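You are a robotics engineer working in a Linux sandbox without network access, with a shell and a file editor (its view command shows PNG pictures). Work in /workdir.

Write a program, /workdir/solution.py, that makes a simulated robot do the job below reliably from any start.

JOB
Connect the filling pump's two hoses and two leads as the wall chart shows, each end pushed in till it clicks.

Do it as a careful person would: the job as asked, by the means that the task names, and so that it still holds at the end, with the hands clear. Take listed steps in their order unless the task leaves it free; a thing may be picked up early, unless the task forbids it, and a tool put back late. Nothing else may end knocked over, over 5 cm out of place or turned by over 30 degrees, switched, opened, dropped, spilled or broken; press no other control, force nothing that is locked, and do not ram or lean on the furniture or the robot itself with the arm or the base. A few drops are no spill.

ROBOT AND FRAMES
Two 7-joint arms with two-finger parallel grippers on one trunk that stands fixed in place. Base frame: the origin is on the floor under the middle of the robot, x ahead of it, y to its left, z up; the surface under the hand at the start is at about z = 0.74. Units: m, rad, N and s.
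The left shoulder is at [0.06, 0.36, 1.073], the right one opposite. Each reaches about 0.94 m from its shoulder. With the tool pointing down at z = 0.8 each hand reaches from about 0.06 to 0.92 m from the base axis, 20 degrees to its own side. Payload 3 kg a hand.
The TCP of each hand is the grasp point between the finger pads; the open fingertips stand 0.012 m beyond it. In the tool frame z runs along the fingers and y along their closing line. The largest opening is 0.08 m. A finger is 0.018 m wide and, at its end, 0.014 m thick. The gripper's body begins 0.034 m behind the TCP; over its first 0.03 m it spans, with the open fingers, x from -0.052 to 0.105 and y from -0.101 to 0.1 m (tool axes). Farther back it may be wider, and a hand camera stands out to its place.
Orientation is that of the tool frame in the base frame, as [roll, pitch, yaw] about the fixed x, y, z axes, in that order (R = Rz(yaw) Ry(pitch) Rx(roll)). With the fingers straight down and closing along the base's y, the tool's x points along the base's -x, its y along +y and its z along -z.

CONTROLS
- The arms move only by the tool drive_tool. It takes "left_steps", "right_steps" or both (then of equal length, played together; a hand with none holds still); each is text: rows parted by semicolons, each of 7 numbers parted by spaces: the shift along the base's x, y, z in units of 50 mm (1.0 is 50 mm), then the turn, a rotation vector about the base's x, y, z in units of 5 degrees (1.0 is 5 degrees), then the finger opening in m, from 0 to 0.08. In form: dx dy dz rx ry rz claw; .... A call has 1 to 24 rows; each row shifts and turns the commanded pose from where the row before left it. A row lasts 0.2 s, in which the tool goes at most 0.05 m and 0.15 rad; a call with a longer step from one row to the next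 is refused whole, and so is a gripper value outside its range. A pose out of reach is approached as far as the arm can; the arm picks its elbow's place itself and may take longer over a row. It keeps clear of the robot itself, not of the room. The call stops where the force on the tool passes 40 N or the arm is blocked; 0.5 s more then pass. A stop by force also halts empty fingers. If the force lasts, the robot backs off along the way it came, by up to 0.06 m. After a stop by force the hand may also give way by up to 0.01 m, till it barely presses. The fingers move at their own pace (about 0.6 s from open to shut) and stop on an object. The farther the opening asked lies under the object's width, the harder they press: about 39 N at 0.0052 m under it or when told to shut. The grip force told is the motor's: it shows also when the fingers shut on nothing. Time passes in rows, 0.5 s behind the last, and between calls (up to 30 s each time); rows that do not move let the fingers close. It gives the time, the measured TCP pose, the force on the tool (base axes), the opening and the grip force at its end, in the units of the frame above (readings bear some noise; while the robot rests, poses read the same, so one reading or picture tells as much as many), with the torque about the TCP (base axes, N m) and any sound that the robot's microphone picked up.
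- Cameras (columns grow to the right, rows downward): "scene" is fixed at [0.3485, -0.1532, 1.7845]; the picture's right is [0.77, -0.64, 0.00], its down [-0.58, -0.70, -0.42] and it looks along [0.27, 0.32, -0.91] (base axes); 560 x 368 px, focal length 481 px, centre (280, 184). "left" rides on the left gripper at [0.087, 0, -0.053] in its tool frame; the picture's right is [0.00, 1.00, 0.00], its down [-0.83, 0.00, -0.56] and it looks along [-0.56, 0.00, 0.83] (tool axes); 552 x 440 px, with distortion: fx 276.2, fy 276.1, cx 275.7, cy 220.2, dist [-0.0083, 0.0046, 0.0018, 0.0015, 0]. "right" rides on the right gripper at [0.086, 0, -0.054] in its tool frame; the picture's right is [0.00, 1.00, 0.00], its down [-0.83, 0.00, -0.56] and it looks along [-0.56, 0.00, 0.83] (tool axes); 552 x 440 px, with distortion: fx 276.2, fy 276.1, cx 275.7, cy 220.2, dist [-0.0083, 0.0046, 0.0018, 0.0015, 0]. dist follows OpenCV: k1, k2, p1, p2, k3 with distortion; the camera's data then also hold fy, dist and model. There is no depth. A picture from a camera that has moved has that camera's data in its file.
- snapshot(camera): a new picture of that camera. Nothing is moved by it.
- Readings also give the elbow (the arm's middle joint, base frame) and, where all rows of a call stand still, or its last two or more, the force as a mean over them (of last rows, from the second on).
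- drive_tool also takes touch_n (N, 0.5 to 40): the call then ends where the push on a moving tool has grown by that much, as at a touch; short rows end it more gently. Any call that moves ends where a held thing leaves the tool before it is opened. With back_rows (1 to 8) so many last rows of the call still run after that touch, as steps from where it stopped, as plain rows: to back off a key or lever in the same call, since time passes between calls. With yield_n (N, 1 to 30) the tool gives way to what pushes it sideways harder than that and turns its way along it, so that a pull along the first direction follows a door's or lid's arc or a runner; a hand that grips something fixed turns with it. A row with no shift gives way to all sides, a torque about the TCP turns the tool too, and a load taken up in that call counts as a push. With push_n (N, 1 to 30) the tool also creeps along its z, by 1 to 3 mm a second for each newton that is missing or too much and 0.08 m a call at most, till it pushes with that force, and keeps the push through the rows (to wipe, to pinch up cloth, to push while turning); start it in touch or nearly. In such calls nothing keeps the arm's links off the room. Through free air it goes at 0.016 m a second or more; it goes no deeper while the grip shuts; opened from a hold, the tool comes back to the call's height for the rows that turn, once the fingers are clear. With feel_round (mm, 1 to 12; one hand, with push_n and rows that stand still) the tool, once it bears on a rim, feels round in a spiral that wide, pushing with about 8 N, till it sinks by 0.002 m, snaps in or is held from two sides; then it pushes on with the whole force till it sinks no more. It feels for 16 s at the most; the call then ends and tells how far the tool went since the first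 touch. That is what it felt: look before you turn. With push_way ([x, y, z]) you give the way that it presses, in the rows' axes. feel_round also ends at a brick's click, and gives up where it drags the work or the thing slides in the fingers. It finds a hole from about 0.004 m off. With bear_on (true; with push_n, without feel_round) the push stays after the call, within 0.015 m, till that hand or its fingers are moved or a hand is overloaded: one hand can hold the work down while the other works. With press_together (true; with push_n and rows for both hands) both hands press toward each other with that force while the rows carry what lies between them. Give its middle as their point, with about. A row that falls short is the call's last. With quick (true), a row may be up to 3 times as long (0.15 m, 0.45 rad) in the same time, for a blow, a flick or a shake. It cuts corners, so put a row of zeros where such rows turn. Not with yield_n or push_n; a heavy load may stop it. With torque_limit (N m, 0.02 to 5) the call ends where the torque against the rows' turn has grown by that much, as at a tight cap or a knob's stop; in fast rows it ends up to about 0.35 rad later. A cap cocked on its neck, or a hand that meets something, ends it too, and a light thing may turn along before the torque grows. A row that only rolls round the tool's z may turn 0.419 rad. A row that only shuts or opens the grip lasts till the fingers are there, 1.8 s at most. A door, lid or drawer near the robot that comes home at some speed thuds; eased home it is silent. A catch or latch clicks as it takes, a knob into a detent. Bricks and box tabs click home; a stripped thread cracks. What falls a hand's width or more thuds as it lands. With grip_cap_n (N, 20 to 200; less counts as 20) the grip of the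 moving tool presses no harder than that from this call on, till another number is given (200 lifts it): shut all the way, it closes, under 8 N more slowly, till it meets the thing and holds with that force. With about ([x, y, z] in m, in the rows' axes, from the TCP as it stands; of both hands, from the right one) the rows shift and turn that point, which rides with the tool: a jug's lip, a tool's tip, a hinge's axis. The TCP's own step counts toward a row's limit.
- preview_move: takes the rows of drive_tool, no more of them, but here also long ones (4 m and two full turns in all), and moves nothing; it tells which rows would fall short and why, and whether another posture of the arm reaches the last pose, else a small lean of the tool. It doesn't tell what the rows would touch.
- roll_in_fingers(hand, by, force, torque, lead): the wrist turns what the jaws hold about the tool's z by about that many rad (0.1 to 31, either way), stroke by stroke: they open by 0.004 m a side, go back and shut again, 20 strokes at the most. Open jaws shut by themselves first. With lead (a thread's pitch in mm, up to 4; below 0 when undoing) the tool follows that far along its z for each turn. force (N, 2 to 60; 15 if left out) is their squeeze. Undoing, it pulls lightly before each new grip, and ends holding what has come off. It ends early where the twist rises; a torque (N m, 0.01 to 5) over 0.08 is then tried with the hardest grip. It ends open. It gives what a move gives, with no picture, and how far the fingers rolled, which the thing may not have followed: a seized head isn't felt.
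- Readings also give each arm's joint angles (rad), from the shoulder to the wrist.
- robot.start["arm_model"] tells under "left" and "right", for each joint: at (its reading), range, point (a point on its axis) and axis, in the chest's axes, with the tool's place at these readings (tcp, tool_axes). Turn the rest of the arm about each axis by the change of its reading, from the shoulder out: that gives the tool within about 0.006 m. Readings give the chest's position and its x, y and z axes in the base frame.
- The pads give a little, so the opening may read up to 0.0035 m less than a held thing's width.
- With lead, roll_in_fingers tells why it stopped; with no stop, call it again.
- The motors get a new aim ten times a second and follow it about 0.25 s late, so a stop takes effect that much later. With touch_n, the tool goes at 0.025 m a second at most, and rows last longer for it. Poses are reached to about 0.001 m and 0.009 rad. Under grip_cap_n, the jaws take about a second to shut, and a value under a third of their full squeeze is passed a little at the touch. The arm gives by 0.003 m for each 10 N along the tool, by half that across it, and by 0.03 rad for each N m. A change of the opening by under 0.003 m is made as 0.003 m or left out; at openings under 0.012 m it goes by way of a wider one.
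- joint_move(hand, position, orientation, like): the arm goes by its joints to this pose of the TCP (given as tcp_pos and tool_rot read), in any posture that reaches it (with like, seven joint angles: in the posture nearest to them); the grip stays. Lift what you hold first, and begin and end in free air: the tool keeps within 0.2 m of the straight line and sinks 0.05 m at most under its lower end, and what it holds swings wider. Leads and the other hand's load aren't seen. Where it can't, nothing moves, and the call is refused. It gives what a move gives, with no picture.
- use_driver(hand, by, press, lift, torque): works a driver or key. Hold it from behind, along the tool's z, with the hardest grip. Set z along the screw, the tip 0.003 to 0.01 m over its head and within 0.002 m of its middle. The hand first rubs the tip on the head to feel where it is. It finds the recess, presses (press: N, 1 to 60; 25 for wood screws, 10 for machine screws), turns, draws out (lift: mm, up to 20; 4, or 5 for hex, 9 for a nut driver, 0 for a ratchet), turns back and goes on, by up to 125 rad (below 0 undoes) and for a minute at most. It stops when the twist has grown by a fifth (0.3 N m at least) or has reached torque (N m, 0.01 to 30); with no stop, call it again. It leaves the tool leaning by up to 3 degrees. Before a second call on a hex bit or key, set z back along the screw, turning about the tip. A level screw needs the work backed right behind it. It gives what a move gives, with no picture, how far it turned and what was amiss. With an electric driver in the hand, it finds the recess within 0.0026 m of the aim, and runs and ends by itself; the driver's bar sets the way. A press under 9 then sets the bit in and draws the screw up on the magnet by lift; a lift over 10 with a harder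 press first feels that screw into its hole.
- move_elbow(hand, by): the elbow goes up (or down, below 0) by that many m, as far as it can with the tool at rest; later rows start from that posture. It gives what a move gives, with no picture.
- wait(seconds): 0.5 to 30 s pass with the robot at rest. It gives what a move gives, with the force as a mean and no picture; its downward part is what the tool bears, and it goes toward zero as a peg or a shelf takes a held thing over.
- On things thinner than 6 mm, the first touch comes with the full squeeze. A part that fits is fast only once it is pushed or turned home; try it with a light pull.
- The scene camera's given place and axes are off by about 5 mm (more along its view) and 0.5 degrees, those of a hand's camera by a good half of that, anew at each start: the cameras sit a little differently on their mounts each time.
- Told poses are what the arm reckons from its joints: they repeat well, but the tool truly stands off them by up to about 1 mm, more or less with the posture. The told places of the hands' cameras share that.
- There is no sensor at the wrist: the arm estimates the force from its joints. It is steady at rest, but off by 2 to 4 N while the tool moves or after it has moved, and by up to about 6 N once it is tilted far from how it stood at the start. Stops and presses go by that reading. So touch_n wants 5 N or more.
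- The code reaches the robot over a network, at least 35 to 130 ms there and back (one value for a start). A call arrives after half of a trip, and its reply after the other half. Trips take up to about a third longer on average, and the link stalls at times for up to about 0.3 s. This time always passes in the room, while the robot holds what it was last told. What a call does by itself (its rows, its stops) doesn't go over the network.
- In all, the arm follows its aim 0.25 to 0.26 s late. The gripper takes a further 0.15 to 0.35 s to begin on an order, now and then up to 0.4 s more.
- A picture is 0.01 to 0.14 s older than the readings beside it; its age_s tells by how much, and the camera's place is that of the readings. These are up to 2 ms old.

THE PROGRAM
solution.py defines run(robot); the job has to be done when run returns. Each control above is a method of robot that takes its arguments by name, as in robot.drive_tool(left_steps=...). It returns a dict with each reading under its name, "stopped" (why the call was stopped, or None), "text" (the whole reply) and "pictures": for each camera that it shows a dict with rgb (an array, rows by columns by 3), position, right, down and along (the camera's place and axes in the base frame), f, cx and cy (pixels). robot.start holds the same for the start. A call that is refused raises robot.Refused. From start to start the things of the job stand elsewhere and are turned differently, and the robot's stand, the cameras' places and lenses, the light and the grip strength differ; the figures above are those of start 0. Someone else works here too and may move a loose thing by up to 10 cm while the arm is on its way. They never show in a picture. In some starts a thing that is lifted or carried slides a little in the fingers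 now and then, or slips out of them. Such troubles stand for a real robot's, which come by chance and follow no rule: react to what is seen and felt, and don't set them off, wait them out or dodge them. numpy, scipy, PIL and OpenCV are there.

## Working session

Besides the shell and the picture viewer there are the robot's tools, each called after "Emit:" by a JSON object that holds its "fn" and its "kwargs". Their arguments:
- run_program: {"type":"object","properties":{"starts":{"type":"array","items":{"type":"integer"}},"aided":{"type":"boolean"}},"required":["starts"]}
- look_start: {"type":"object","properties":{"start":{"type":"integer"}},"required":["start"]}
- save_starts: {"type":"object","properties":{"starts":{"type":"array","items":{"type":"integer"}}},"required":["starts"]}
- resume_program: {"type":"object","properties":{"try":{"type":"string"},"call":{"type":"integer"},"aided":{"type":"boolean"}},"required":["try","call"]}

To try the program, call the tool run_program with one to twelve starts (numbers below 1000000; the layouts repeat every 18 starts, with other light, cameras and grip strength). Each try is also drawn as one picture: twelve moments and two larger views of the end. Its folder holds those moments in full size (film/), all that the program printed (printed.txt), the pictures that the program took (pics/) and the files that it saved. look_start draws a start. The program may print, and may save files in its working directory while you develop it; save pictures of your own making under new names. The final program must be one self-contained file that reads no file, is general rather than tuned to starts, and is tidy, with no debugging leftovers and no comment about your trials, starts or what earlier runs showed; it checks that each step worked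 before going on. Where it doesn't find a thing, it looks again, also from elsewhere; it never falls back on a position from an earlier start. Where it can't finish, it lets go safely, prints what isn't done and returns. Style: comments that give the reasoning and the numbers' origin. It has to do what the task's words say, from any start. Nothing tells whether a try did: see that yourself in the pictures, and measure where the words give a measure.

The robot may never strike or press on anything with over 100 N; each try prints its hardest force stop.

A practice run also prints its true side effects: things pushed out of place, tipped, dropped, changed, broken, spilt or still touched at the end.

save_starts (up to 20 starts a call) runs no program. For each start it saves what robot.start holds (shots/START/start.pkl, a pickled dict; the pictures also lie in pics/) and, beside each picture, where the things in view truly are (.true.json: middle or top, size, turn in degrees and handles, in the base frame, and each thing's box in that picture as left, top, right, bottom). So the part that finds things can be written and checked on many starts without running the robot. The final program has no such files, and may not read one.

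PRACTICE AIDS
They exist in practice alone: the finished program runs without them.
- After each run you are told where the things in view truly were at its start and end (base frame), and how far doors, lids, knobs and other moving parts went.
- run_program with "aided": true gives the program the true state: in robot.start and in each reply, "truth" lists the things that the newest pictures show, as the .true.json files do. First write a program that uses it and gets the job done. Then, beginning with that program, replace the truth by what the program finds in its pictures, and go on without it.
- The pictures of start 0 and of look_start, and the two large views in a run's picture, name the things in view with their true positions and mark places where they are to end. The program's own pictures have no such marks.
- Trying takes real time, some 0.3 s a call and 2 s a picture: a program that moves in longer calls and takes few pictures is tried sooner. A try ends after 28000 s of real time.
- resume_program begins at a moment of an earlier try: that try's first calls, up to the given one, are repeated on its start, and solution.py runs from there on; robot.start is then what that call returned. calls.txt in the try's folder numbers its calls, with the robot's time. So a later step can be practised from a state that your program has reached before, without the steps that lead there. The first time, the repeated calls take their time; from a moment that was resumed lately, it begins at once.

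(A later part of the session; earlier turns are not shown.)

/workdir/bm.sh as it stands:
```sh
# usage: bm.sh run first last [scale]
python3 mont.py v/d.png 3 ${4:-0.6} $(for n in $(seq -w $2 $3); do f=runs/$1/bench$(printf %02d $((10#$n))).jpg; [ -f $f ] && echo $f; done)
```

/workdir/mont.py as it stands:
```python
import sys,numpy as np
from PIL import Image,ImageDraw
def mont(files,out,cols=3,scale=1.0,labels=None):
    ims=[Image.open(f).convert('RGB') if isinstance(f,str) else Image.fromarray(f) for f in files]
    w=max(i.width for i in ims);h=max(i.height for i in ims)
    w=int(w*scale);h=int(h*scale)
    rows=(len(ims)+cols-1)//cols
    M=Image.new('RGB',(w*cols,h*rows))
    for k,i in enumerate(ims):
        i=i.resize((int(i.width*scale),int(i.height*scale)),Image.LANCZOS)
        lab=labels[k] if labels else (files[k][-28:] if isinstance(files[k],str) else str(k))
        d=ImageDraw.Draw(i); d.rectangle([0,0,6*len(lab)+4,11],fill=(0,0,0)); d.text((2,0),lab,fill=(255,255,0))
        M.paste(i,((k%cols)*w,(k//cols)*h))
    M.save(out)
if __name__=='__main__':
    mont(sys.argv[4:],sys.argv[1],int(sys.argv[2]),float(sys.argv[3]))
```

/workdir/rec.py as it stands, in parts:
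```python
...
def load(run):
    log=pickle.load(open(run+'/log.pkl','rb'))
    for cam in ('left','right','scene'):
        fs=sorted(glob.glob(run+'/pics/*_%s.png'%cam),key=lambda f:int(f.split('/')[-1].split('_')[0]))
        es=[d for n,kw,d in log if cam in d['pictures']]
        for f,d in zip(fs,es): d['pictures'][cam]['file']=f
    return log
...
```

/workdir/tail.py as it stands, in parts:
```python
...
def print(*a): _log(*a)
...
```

View /workdir/v/d.png

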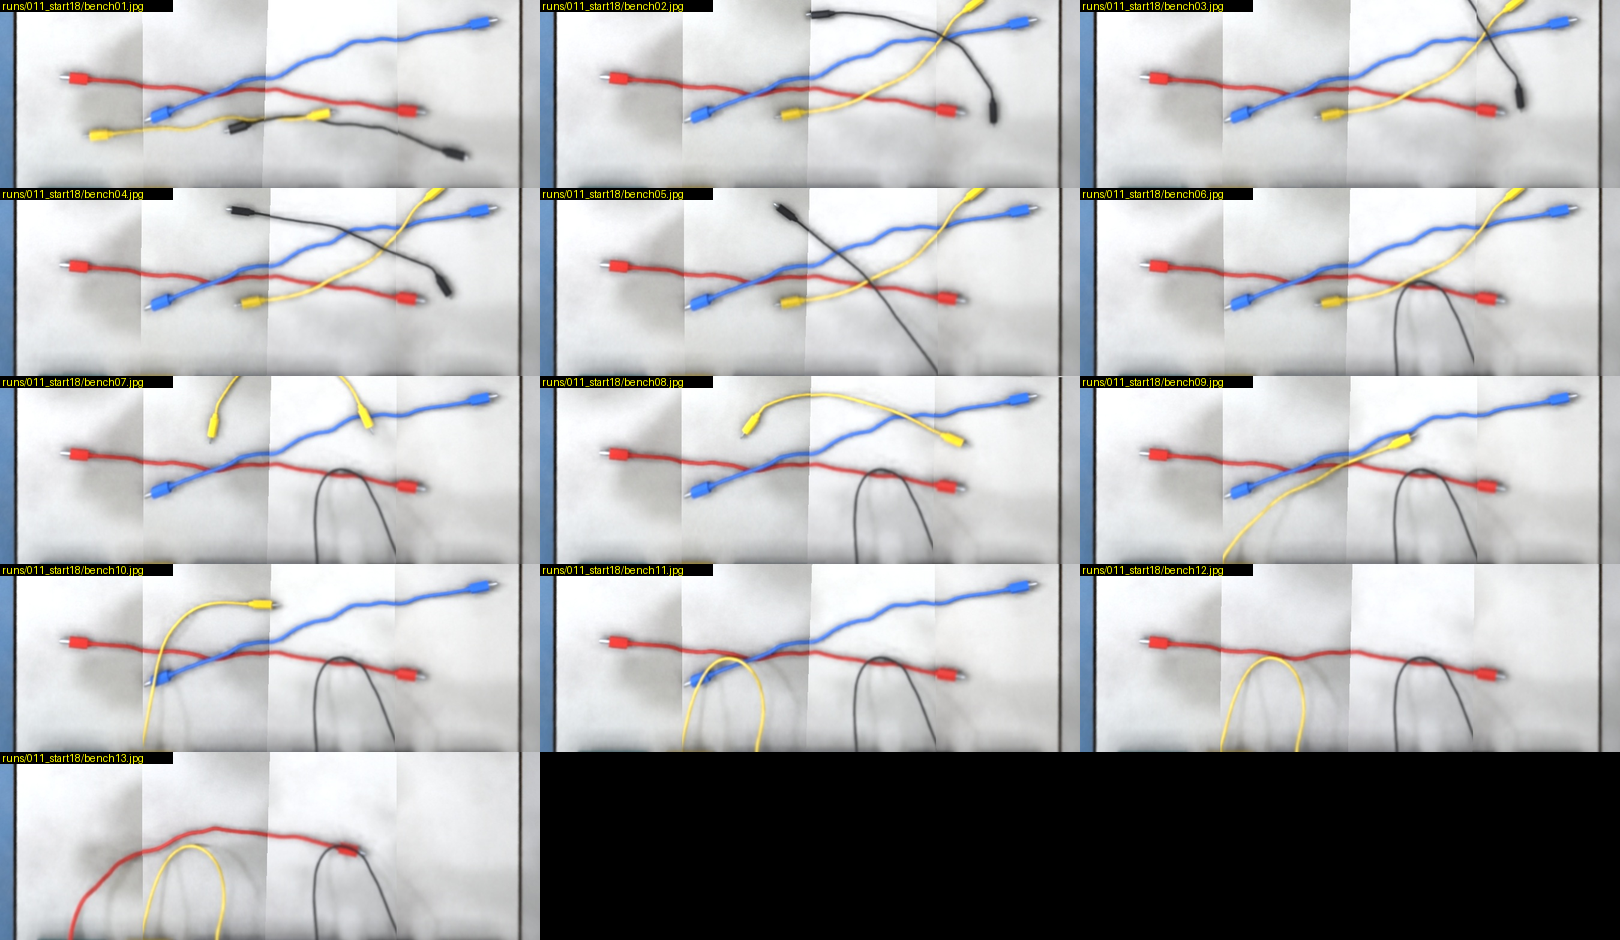

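```bash
cd /workdir; cat > calls.py <<'E'
import sys,rec,numpy as np
log=rec.load('runs/'+sys.argv[1]); a,b=int(sys.argv[2]),int(sys.argv[3])
for i in range(a,min(b,len(log))):
    n,k,d=log[i]
    if n=='snapshot': continue
    h='left' if 'left_steps' in k or k.get('hand')=='left' else 'right'
    if 'refused' in d: print(i,n,'REFUSED',d['refused'][:200]); continue
    print(i,n[:5],h[0],np.round(np.array(d[h+'_tcp_pos'])*1e3),np.round(np.degrees(d[h+'_tool_rot'])),'F',np.round(d[h+'_ft_force']),'gap %.1f'%(d[h+'_finger_gap']*1e3),k.get('touch_n',''),(d['stopped'] or '')[:110],*[l[:60] for l in d['text'].splitlines() if l.startswith('heard')])
E
python3 calls.py 011_start23 20 29; echo; grep -n "stopped True\|!!" runs/011_start20/dev.txt | grep -v "push 9\|short \[ *[78]\." | head; python3 - <<'E'
import rec
for r in ('011_start20','011_start19'):
  log=rec.load('runs/'+r)
  for i,(n,k,d) in enumerate(log):
    if d.get('stopped') and 'touch_n' not in k: print(r,i,d['stopped'][:150])
    for l in d.get('text','').splitlines():
        if l.startswith('heard') and 'snap' not in l: print(r,i,l[:100])
E
sh bm.sh 011_start20 1 15;  grep "lead:\|hose:\|plan\|grip" runs/011_start20/dev.txt | cut -c1-130
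```

```text
20 drive l [ 361.  519. 1060.] [-180.    0.  180.] F [1. 1. 0.] gap 30.0  
21 joint r [ 539. -236. 1010.] [180.  42. 180.] F [ 0. -1.  1.] gap 79.9  
22 drive r [ 619. -235.  808.] [180.  42. 180.] F [-0. -1.  0.] gap 30.5  
23 drive r [ 650. -236.  808.] [ 180.   42. -180.] F [ 0. -1.  1.] gap 30.5  
24 drive r [ 683. -236.  808.] [ 180.   42. -180.] F [-0. -1.  2.] gap 30.5 14 stopped in row 9 (right hand): the force on the tool changed by as much as was asked; the commanded pose now l
25 drive r [ 633. -236.  808.] [ 180.   42. -180.] F [ 0. -1.  0.] gap 30.5  
26 drive r [ 539. -235. 1010.] [-180.   42. -180.] F [ 1. -2. -0.] gap 30.5  
27 joint r [ 547.  -80. 1010.] [180.  42. 180.] F [ 0. -2.  0.] gap 30.5  
28 drive r [627. -80. 808.] [-180.   42.  180.] F [-0. -1.  2.] gap 30.5  

32: 200       !! move left short [6.3 0.3 1.2] at [685.7 305.7 840.5] stopped False
53: 289       !! move left short [10.  -0.7  1.3] at [689.8 191.7 841.9] stopped False
66: 354       push 24 to face -33.9 stopped True click False gap 11.8
75: 415       !! move right short [ 1.9  1.4 14.8] at [472.7  86.5 809.7] stopped True
94: 533       push 24 to face -27.8 stopped True click True gap 15.7
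104: 569       !! move left short [ 6.7 -0.2  0.9] at [688.7 133.7 838.1] stopped False
011_start20 196 heard: thud, thud, thud
011_start20 414 stopped in row 1 (right hand): the force on the tool passed its limit at 40 N (the readings are from after the stop); the commanded pose is now the me
011_start20 492 heard: thud, thud, thud
  65    plan plug [612.4 394.1] yaw 82 fit 0.81 raised 0.0 to [596.8 397.9] far [ 490.   76. 1156.]
  65 black lead: lifting it clear of the others
  77    grip l [612.4 394.1 753.1] yaw 82 tilt 8 open 26 behind 0.0 height 14.3 z 754.6 gap 12.0
  96 black lead: taking a plug to 12 V unit DC
 108    grip l [592.1 390.7 754.9] yaw 32 tilt 30 open 27 behind 0.0 height 16.0 z 756.4 gap 12.0
 145    plan plug [606.2 304.5] yaw 14 fit 0.65 raised 0.0 to [596.8 302.9] far [ 495.4  -21.2 1156. ]
 145 black lead: lifting it clear of the others
 157    grip l [606.2 304.5 753.1] yaw 14 tilt 8 open 26 behind 0.0 height 14.1 z 754.6 gap 12.3
 176 black lead: taking a plug to 12 V unit DC
 188    grip l [596.7 294.9 754.9] yaw 61 tilt 30 open 27 behind 0.0 height 15.9 z 756.3 gap 11.8
 198 black lead: clicked into 12 V unit DC
 208 black lead: taking a plug to pump POWER
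 220    grip l [466.7  90.  754.9] yaw -112 tilt 30 open 27 behind 0.0 height 15.6 z 755.9 gap 11.8
 257 black lead: taking a plug to pump POWER
 269    grip l [597.4 191.9 754.9] yaw -22 tilt 30 open 27 behind 0.0 height 15.9 z 756.2 gap 11.8
 287 black lead: clicked into pump POWER
 297    plan plug [529.9  39.9] yaw -9 fit 0.59 raised 0.0 to [596.8  -7.1] far [ 490.   314.8 1156. ]
 297 yellow lead: lifting it clear of the others
 309    grip l [529.9  39.9 753.1] yaw -9 tilt 8 open 26 behind 0.0 height 14.2 z 754.5 gap 12.0
 328 yellow lead: taking a plug to start box SIGNAL
 340    grip r [587.   -6.9 754.9] yaw -22 tilt 30 open 27 behind 0.0 height 16.1 z 756.4 gap 11.8
 377    plan plug [439.3 125.2] yaw 113 fit 0.79 raised 0.0 to [481.8  77.9] far [ 560.   425.4 1156. ]
 377 yellow lead: lifting it clear of the others
 389    grip l [439.3 125.2 753.1] yaw -67 tilt 8 open 26 behind 0.0 height 13.7 z 753.9 gap 12.2
 408 yellow lead: taking a plug to start box SIGNAL
 419    grip r [473.3  82.1 754.9] yaw -42 tilt 30 open 27 behind 0.0 height None z 809.3 gap 27.2
 429 yellow lead: taking a plug to start box SIGNAL
 440    grip r [473.5  83.5 754.9] yaw -61 tilt 30 open 35 behind 0.0 height None z 762.6 gap 34.6
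 450    plan plug [479.5  77.3] yaw -48 fit 0.73 raised 0.0 to [521.8  42.9]  
 450 yellow lead: moving a plug to a free spot
 462    grip l [479.5  77.3 753.1] yaw -48 tilt 8 open 26 behind 0.0 height 14.2 z 754.6 gap 12.6
 478    plan plug [651.  475.7] yaw 78 fit 0.83 raised 0.0 to [596.8 452.9] far [ 552.1  -71.3 1337.9]
 478 blue hose: lifting it clear of the others
 490    grip l [651.  475.7 754.7] yaw 33 tilt 26 open 58 behind 0.0 height 15.5 z 755.8 gap 15.8
 511 blue hose: taking a plug to can OUTLET
 523    grip l [604.4 457.6 754.9] yaw 26 tilt 30 open 31 behind 0.0 height 15.8 z 756.1 gap 15.7
 533 blue hose: clicked into can OUTLET
 543 blue hose: taking a plug to pump IN
 555    grip l [448.1  31.6 754.9] yaw -91 tilt 30 open 31 behind 0.0 height 15.9 z 756.3 gap 15.7
 567 blue hose: clicked into pump IN
```

View /workdir/v/d.png

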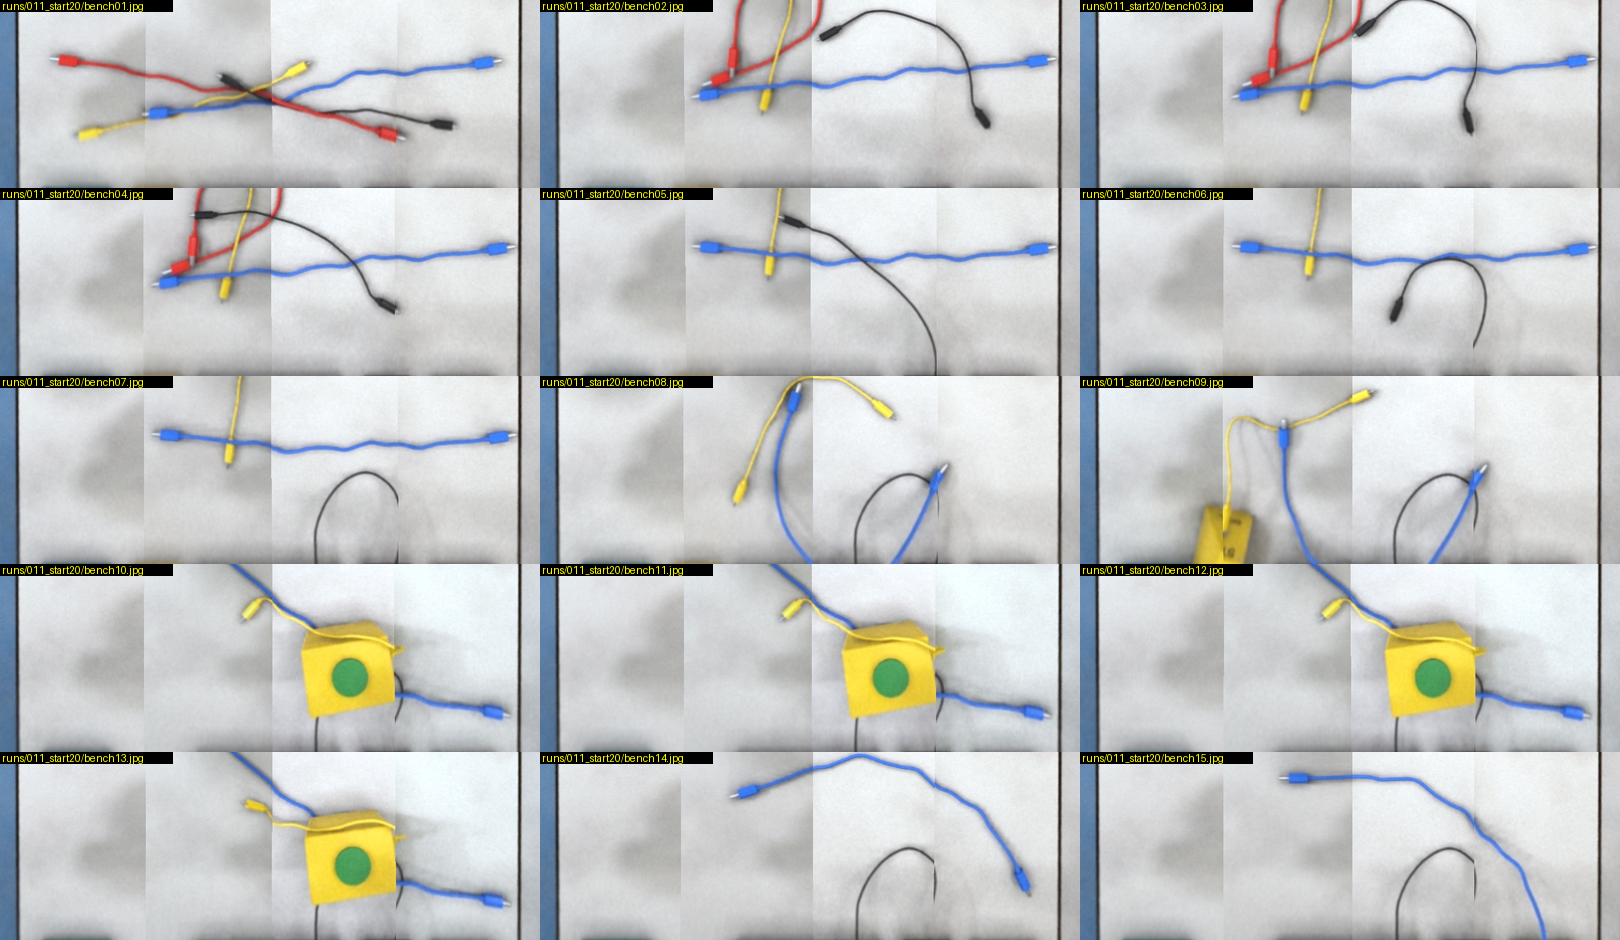

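```bash
cd /workdir; sed -n 1,200p runs/011_start19/dev.txt | grep "plan\|grip\|!!" | head -14 | cut -c1-130; python3 calls.py 011_start19 160 190 | cut -c1-170| head -20; echo; sed -n 58,70p runs/011_start20/dev.txt | cut -c1-150; python3 calls.py 011_start20 350 362 | cut -c1-200; echo; python3 - <<'E'
import rec
for r in ('011_start23','011_start19'):
  log=rec.load('runs/'+r)
  for i,(n,k,d) in enumerate(log):
    if d.get('stopped') and ('40' in d['stopped'][:90] or i<55 and r[-1]=='3'): print(r,i,k.get('touch_n'),d['stopped'][:330])
log=rec.load('runs/011_start23')
for i,(n,k,d) in enumerate(log):
    for t in d.get('truth',[]):
        if t['name'] in('nozzle stand',): print(i,t)
E
```

```text
  34       !! move left short [114.4 -57.4 -31. ] at [ 474.4  462.6 1029. ] stopped False
  71    plan plug [595.5 -35.5] yaw -95 fit 0.80 raised 0.0 to [ 505.1 -187.8] far [ 555.7 -522.2 1125. ]
  83    grip r [598.4  -4.7 753.1] yaw -95 tilt 8 open 14 behind 0.031 height 14.2 z 754.6 gap 2.2
 103    plan plug [ 531.9 -173.2] yaw 30 fit 0.69 raised 0.0 to [ 531.9 -172.3] far [ 555.7 -522.2 1156. ]
 115    grip r [ 531.9 -173.2  753.1] yaw 30 tilt 8 open 26 behind 0.0 height 14.1 z 754.4 gap 12.0
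 147    grip l [ 521.2 -177.8  754.9] yaw 38 tilt 30 open 27 behind 0.0 height 16.1 z 756.3 gap 12.0
 182    plan plug [549.7 338.2] yaw 25 fit 0.69 raised 0.0 to [536.9 337.7]  
 194    grip l [549.7 338.2 753.1] yaw 25 tilt 8 open 26 behind 0.0 height 14.1 z 754.6 gap 12.0
 210    plan plug [537.6 336.8] yaw 31 fit 0.70 raised 0.0 to [536.9 337.7]  
 222    grip l [537.6 336.8 753.1] yaw 31 tilt 8 open 26 behind 0.0 height 14.0 z 754.7 gap 12.0
 238    plan plug [536.9 337.5] yaw 32 fit 0.73 raised 0.0 to [536.9 337.7]  
 250    grip l [536.9 337.5 753.1] yaw 32 tilt 8 open 26 behind 0.0 height 14.3 z 754.6 gap 12.0
 266    plan plug [537.7 337.4] yaw 31 fit 0.69 raised 0.0 to [536.9 337.7]  
 278    grip l [537.7 337.4 753.1] yaw 31 tilt 8 open 26 behind 0.0 height 14.0 z 754.7 gap 12.0
160 drive l [686. 310. 801.] [-180.   30. -180.] F [-2. -0. -4.] gap 12.0 9 stopped in row 7 (left hand): the force on the tool changed by as much as was asked; the comma
161 drive l [680. 311. 803.] [-180.   30. -180.] F [ 0. -1. -0.] gap 12.0  
162 drive l [679. 310. 798.] [180.  30. 180.] F [-1.  1.  0.] gap 12.0  
164 drive l [685. 310. 797.] [180.  30. 180.] F [-2.  1. -1.] gap 12.0 9 stopped in row 7 (left hand): the force on the tool changed by as much as was asked; the commande
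165 drive l [680. 310. 798.] [180.  30. 180.] F [ 2.  0. -1.] gap 12.0  
166 drive l [597. 310. 814.] [180.  30. 180.] F [ 1. -0. -1.] gap 12.0  
167 drive l [537. 334. 795.] [-180.   30. -157.] F [ 0.  1. -0.] gap 12.0  
168 drive l [536. 332. 766.] [ 180.   30. -157.] F [-0. -2. -0.] gap 12.0 6 
169 drive l [537. 332. 757.] [ 180.   30. -157.] F [-1.  1.  0.] gap 12.0 5 stopped in row 7 (left hand): the force on the tool changed by as much as was asked; the comma
170 drive l [537. 332. 757.] [-180.   30. -157.] F [-1.  0.  2.] gap 12.0 5 stopped in row 2 (left hand): the force on the tool changed by as much as was asked; the comma
171 drive l [537. 332. 758.] [-180.   30. -157.] F [-1. -0. -1.] gap 12.0  
172 drive l [537. 332. 758.] [ 180.   30. -157.] F [ 1.  1. -0.] gap 22.0  
173 drive l [537. 331. 808.] [ 180.   30. -157.] F [-2.  0. -1.] gap 22.0  
174 drive l [ 537.  332. 1010.] [ 180.   30. -157.] F [0. 1. 0.] gap 22.0  
175 joint l [ 538.  333. 1010.] [-180.   -0. -180.] F [-3. -0.  0.] gap 22.0  
176 drive l [ 481.  212. 1031.] [180.   7. 180.] F [-0.  1.  1.] gap 80.0  
179 drive l [ 482.  413. 1030.] [-180.    6.  180.] F [ 1. -0.  0.] gap 80.0  
182 drive r [ 359. -520. 1059.] [ 179.    0. -180.] F [ 1.  0. -0.] gap 80.0  
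183 drive l [ 550.  337. 1010.] [ 180.    8. -154.] F [-2.  1.  1.] gap 80.0  
184 drive l [550. 338. 883.] [-180.    8. -155.] F [-0. -0. -0.] gap 26.2  

 328 survey 8
 328 yellow lead: taking a plug to start box SIGNAL
 340    grip r [587.   -6.9 754.9] yaw -22 tilt 30 open 27 behind 0.0 height 16.1 z 756.4 gap 11.8
 341    grasp r yaw -22 fit 0.83 front [ 27.2   0.  -10.1] gap 11.8 err along/side/z [-0.4 -0.1 -1. ] tilt 85 z 7 -> 85 z 7
 348    aim hole-survey [-1.  -1.6 -0.2] true-believed [-0.2 -0.6  1.5] true z-790 1 tilt 85
 349       push 9 to face -40.2 stopped True click False gap 11.8
 352    aim hole-survey [-1.  -1.6 -0.2] true-believed [0.4 0.1 1. ] true z-790 3 tilt 85
 353       push 9 to face -36.9 stopped False click False gap 11.8
 354       push 24 to face -33.9 stopped True click False gap 11.8
 359    aim hole-survey [-1.  -1.6 -0.2] true-believed [0.4 0.7 2.5] true z-790 0 tilt 89
 360       push 9 to face -41.2 stopped True click False gap 11.8
 377 survey 9
 377    plan plug [439.3 125.2] yaw 113 fit 0.79 raised 0.0 to [481.8  77.9] far [ 560.   425.4 1156. ]
350 drive r [674. -84. 802.] [180.  30. 180.] F [ 1. -1. -2.] gap 11.8  
352 drive r [685. -83. 801.] [180.  30. 180.] F [-6.  0.  1.] gap 11.8 9 
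353 drive r [688. -84. 801.] [-180.   30. -180.] F [-2.  2. -1.] gap 11.8 24 stopped in row 8 (right hand): the force on the tool changed by as much as was asked; the commanded pose now l
354 drive r [677. -84. 801.] [-180.   30. -180.] F [ 1.  0. -2.] gap 11.8  
355 drive r [676. -84. 800.] [180.  31. 180.] F [ 2. -1.  2.] gap 11.8  
356 drive r [676. -84. 800.] [180.  30. 180.] F [-0. -3.  7.] gap 12.0  
357 drive r [675. -84. 798.] [-180.   30.  180.] F [ 3. -3.  7.] gap 11.8  
359 drive r [681. -83. 796.] [-180.   30. -180.] F [-0. -1.  1.] gap 11.8 9 stopped in row 6 (right hand): the force on the tool changed by as much as was asked; the commanded pose now l
360 drive r [675. -83. 796.] [-180.   30. -180.] F [2. 0. 0.] gap 11.8  
361 drive r [596. -82. 815.] [-180.   29. -180.] F [ 2.  2. -5.] gap 11.8  

011_start23 24 14 stopped in row 9 (right hand): the force on the tool changed by as much as was asked; the commanded pose now lies on the row's line, as far along as the tool got
011_start23 30 14 stopped in row 13 (right hand): the force on the tool changed by as much as was asked; the commanded pose now lies on the row's line, as far along as the tool got
011_start23 37 14 stopped in row 11 (left hand): the force on the tool changed by as much as was asked; the commanded pose now lies on the row's line, as far along as the tool got
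011_start23 43 14 stopped in row 8 (left hand): the force on the tool changed by as much as was asked; the commanded pose now lies on the row's line, as far along as the tool got
011_start23 49 14 stopped in row 7 (left hand): the force on the tool passed its limit at 40 N (the readings are from after the stop); the commanded pose is now the measured one
011_start19 37 14 stopped in row 7 (right hand): the force on the tool passed its limit at 40 N (the readings are from after the stop); the commanded pose is now the measured one
011_start19 50 14 stopped in row 7 (left hand): the force on the tool passed its limit at 40 N (the readings are from after the stop); the commanded pose is now the measured one
011_start19 472 5 stopped in row 9 (left hand): the force on the tool passed its limit at 40 N (the readings are from after the stop); the commanded pose is now the measured one
011_start19 1258 5 stopped in row 8 (left hand): the force on the tool passed its limit at 40 N (the readings are from after the stop); the commanded pose is now the measured one
0 {'name': 'nozzle stand', 'centre': [0.742, -0.227, 0.853], 'size': [0.12, 0.11, 0.226], 'yaw': -82.0, 'tilt': 0, 'foot_top_z': [0.74, 0.966]}
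7 {'name': 'nozzle stand', 'centre': [0.742, -0.227, 0.853], 'size': [0.12, 0.11, 0.226], 'yaw': -82.0, 'tilt': 0, 'foot_top_z': [0.74, 0.966]}
8 {'name': 'nozzle stand', 'centre': [0.742, -0.227, 0.853], 'size': [0.12, 0.11, 0.226], 'yaw': -82.0, 'tilt': 0, 'foot_top_z': [0.74, 0.966]}
9 {'name': 'nozzle stand', 'centre': [0.742, -0.227, 0.853], 'size': [0.12, 0.11, 0.226], 'yaw': -82.0, 'tilt': 0, 'foot_top_z': [0.74, 0.966]}
10 {'name': 'nozzle stand', 'centre': [0.742, -0.227, 0.853], 'size': [0.12, 0.11, 0.226], 'yaw': -82.0, 'tilt': 0, 'foot_top_z': [0.74, 0.966]}
11 {'name': 'nozzle stand', 'centre': [0.742, -0.227, 0.853], 'size': [0.12, 0.11, 0.226], 'yaw': -82.0, 'tilt': 0, 'foot_top_z': [0.74, 0.966]}
12 {'name': 'nozzle stand', 'centre': [0.742, -0.227, 0.853], 'size': [0.12, 0.11, 0.226], 'yaw': -82.0, 'tilt': 0, 'foot_top_z': [0.74, 0.966]}
21 {'name': 'nozzle stand', 'centre': [0.742, -0.227, 0.853], 'size': [0.12, 0.11, 0.226], 'yaw': -82.0, 'tilt': 0, 'foot_top_z': [0.74, 0.966]}
22 {'name': 'nozzle stand', 'centre': [0.742, -0.227, 0.853], 'size': [0.12, 0.11, 0.226], 'yaw': -82.0, 'tilt': 0, 'foot_top_z': [0.74, 0.966]}
23 {'name': 'nozzle stand', 'centre': [0.742, -0.227, 0.853], 'size': [0.12, 0.11, 0.226], 'yaw': -82.0, 'tilt': 0, 'foot_top_z': [0.74, 0.966]}
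24 {'name': 'nozzle stand', 'centre': [0.759, -0.229, 0.853], 'size': [0.12, 0.11, 0.226], 'yaw': -86.0, 'tilt': 0, 'foot_top_z': [0.74, 0.966]}
25 {'name': 'nozzle stand', 'centre': [0.759, -0.229, 0.853], 'size': [0.12, 0.11, 0.226], 'yaw': -86.0, 'tilt': 0, 'foot_top_z': [0.74, 0.966]}
26 {'name': 'nozzle stand', 'centre': [0.759, -0.229, 0.853], 'size': [0.12, 0.11, 0.226], 'yaw': -86.0, 'tilt': 0, 'foot_top_z': [0.74, 0.966]}
27 {'name': 'nozzle stand', 'centre': [0.759, -0.229, 0.853], 'size': [0.12, 0.11, 0.226], 'yaw': -86.0, 'tilt': 0, 'foot_top_z': [0.74, 0.966]}
28 {'name': 'nozzle stand', 'centre': [0.759, -0.229, 0.853], 'size': [0.12, 0.11, 0.226], 'yaw': -86.0, 'tilt': 0, 'foot_top_z': [0.74, 0.966]}
29 {'name': 'nozzle stand', 'centre': [0.759, -0.229, 0.853], 'size': [0.12, 0.11, 0.226], 'yaw': -86.0, 'tilt': 0, 'foot_top_z': [0.74, 0.966]}
30 {'name': 'nozzle stand', 'centre': [0.759, -0.229, 0.853], 'size': [0.12, 0.11, 0.226], 'yaw': -86.0, 'tilt': 0, 'foot_top_z': [0.74, 0.966]}
31 {'name': 'nozzle stand', 'centre': [0.759, -0.229, 0.853], 'size': [0.12, 0.11, 0.226], 'yaw': -86.0, 'tilt': 0, 'foot_top_z': [0.74, 0.966]}
32 {'name': 'nozzle stand', 'centre': [0.759, -0.229, 0.853], 'size': [0.12, 0.11, 0.226], 'yaw': -86.0, 'tilt': 0, 'foot_top_z': [0.74, 0.966]}
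42 {'name': 'nozzle stand', 'centre': [0.759, -0.229, 0.853], 'size': [0.12, 0.11, 0.226], 'yaw': -86.0, 'tilt': 0, 'foot_top_z': [0.74, 0.966]}
43 {'name': 'nozzle stand', 'centre': [0.759, -0.229, 0.853], 'size': [0.12, 0.11, 0.226], 'yaw': -86.0, 'tilt': 0, 'foot_top_z': [0.74, 0.966]}
```

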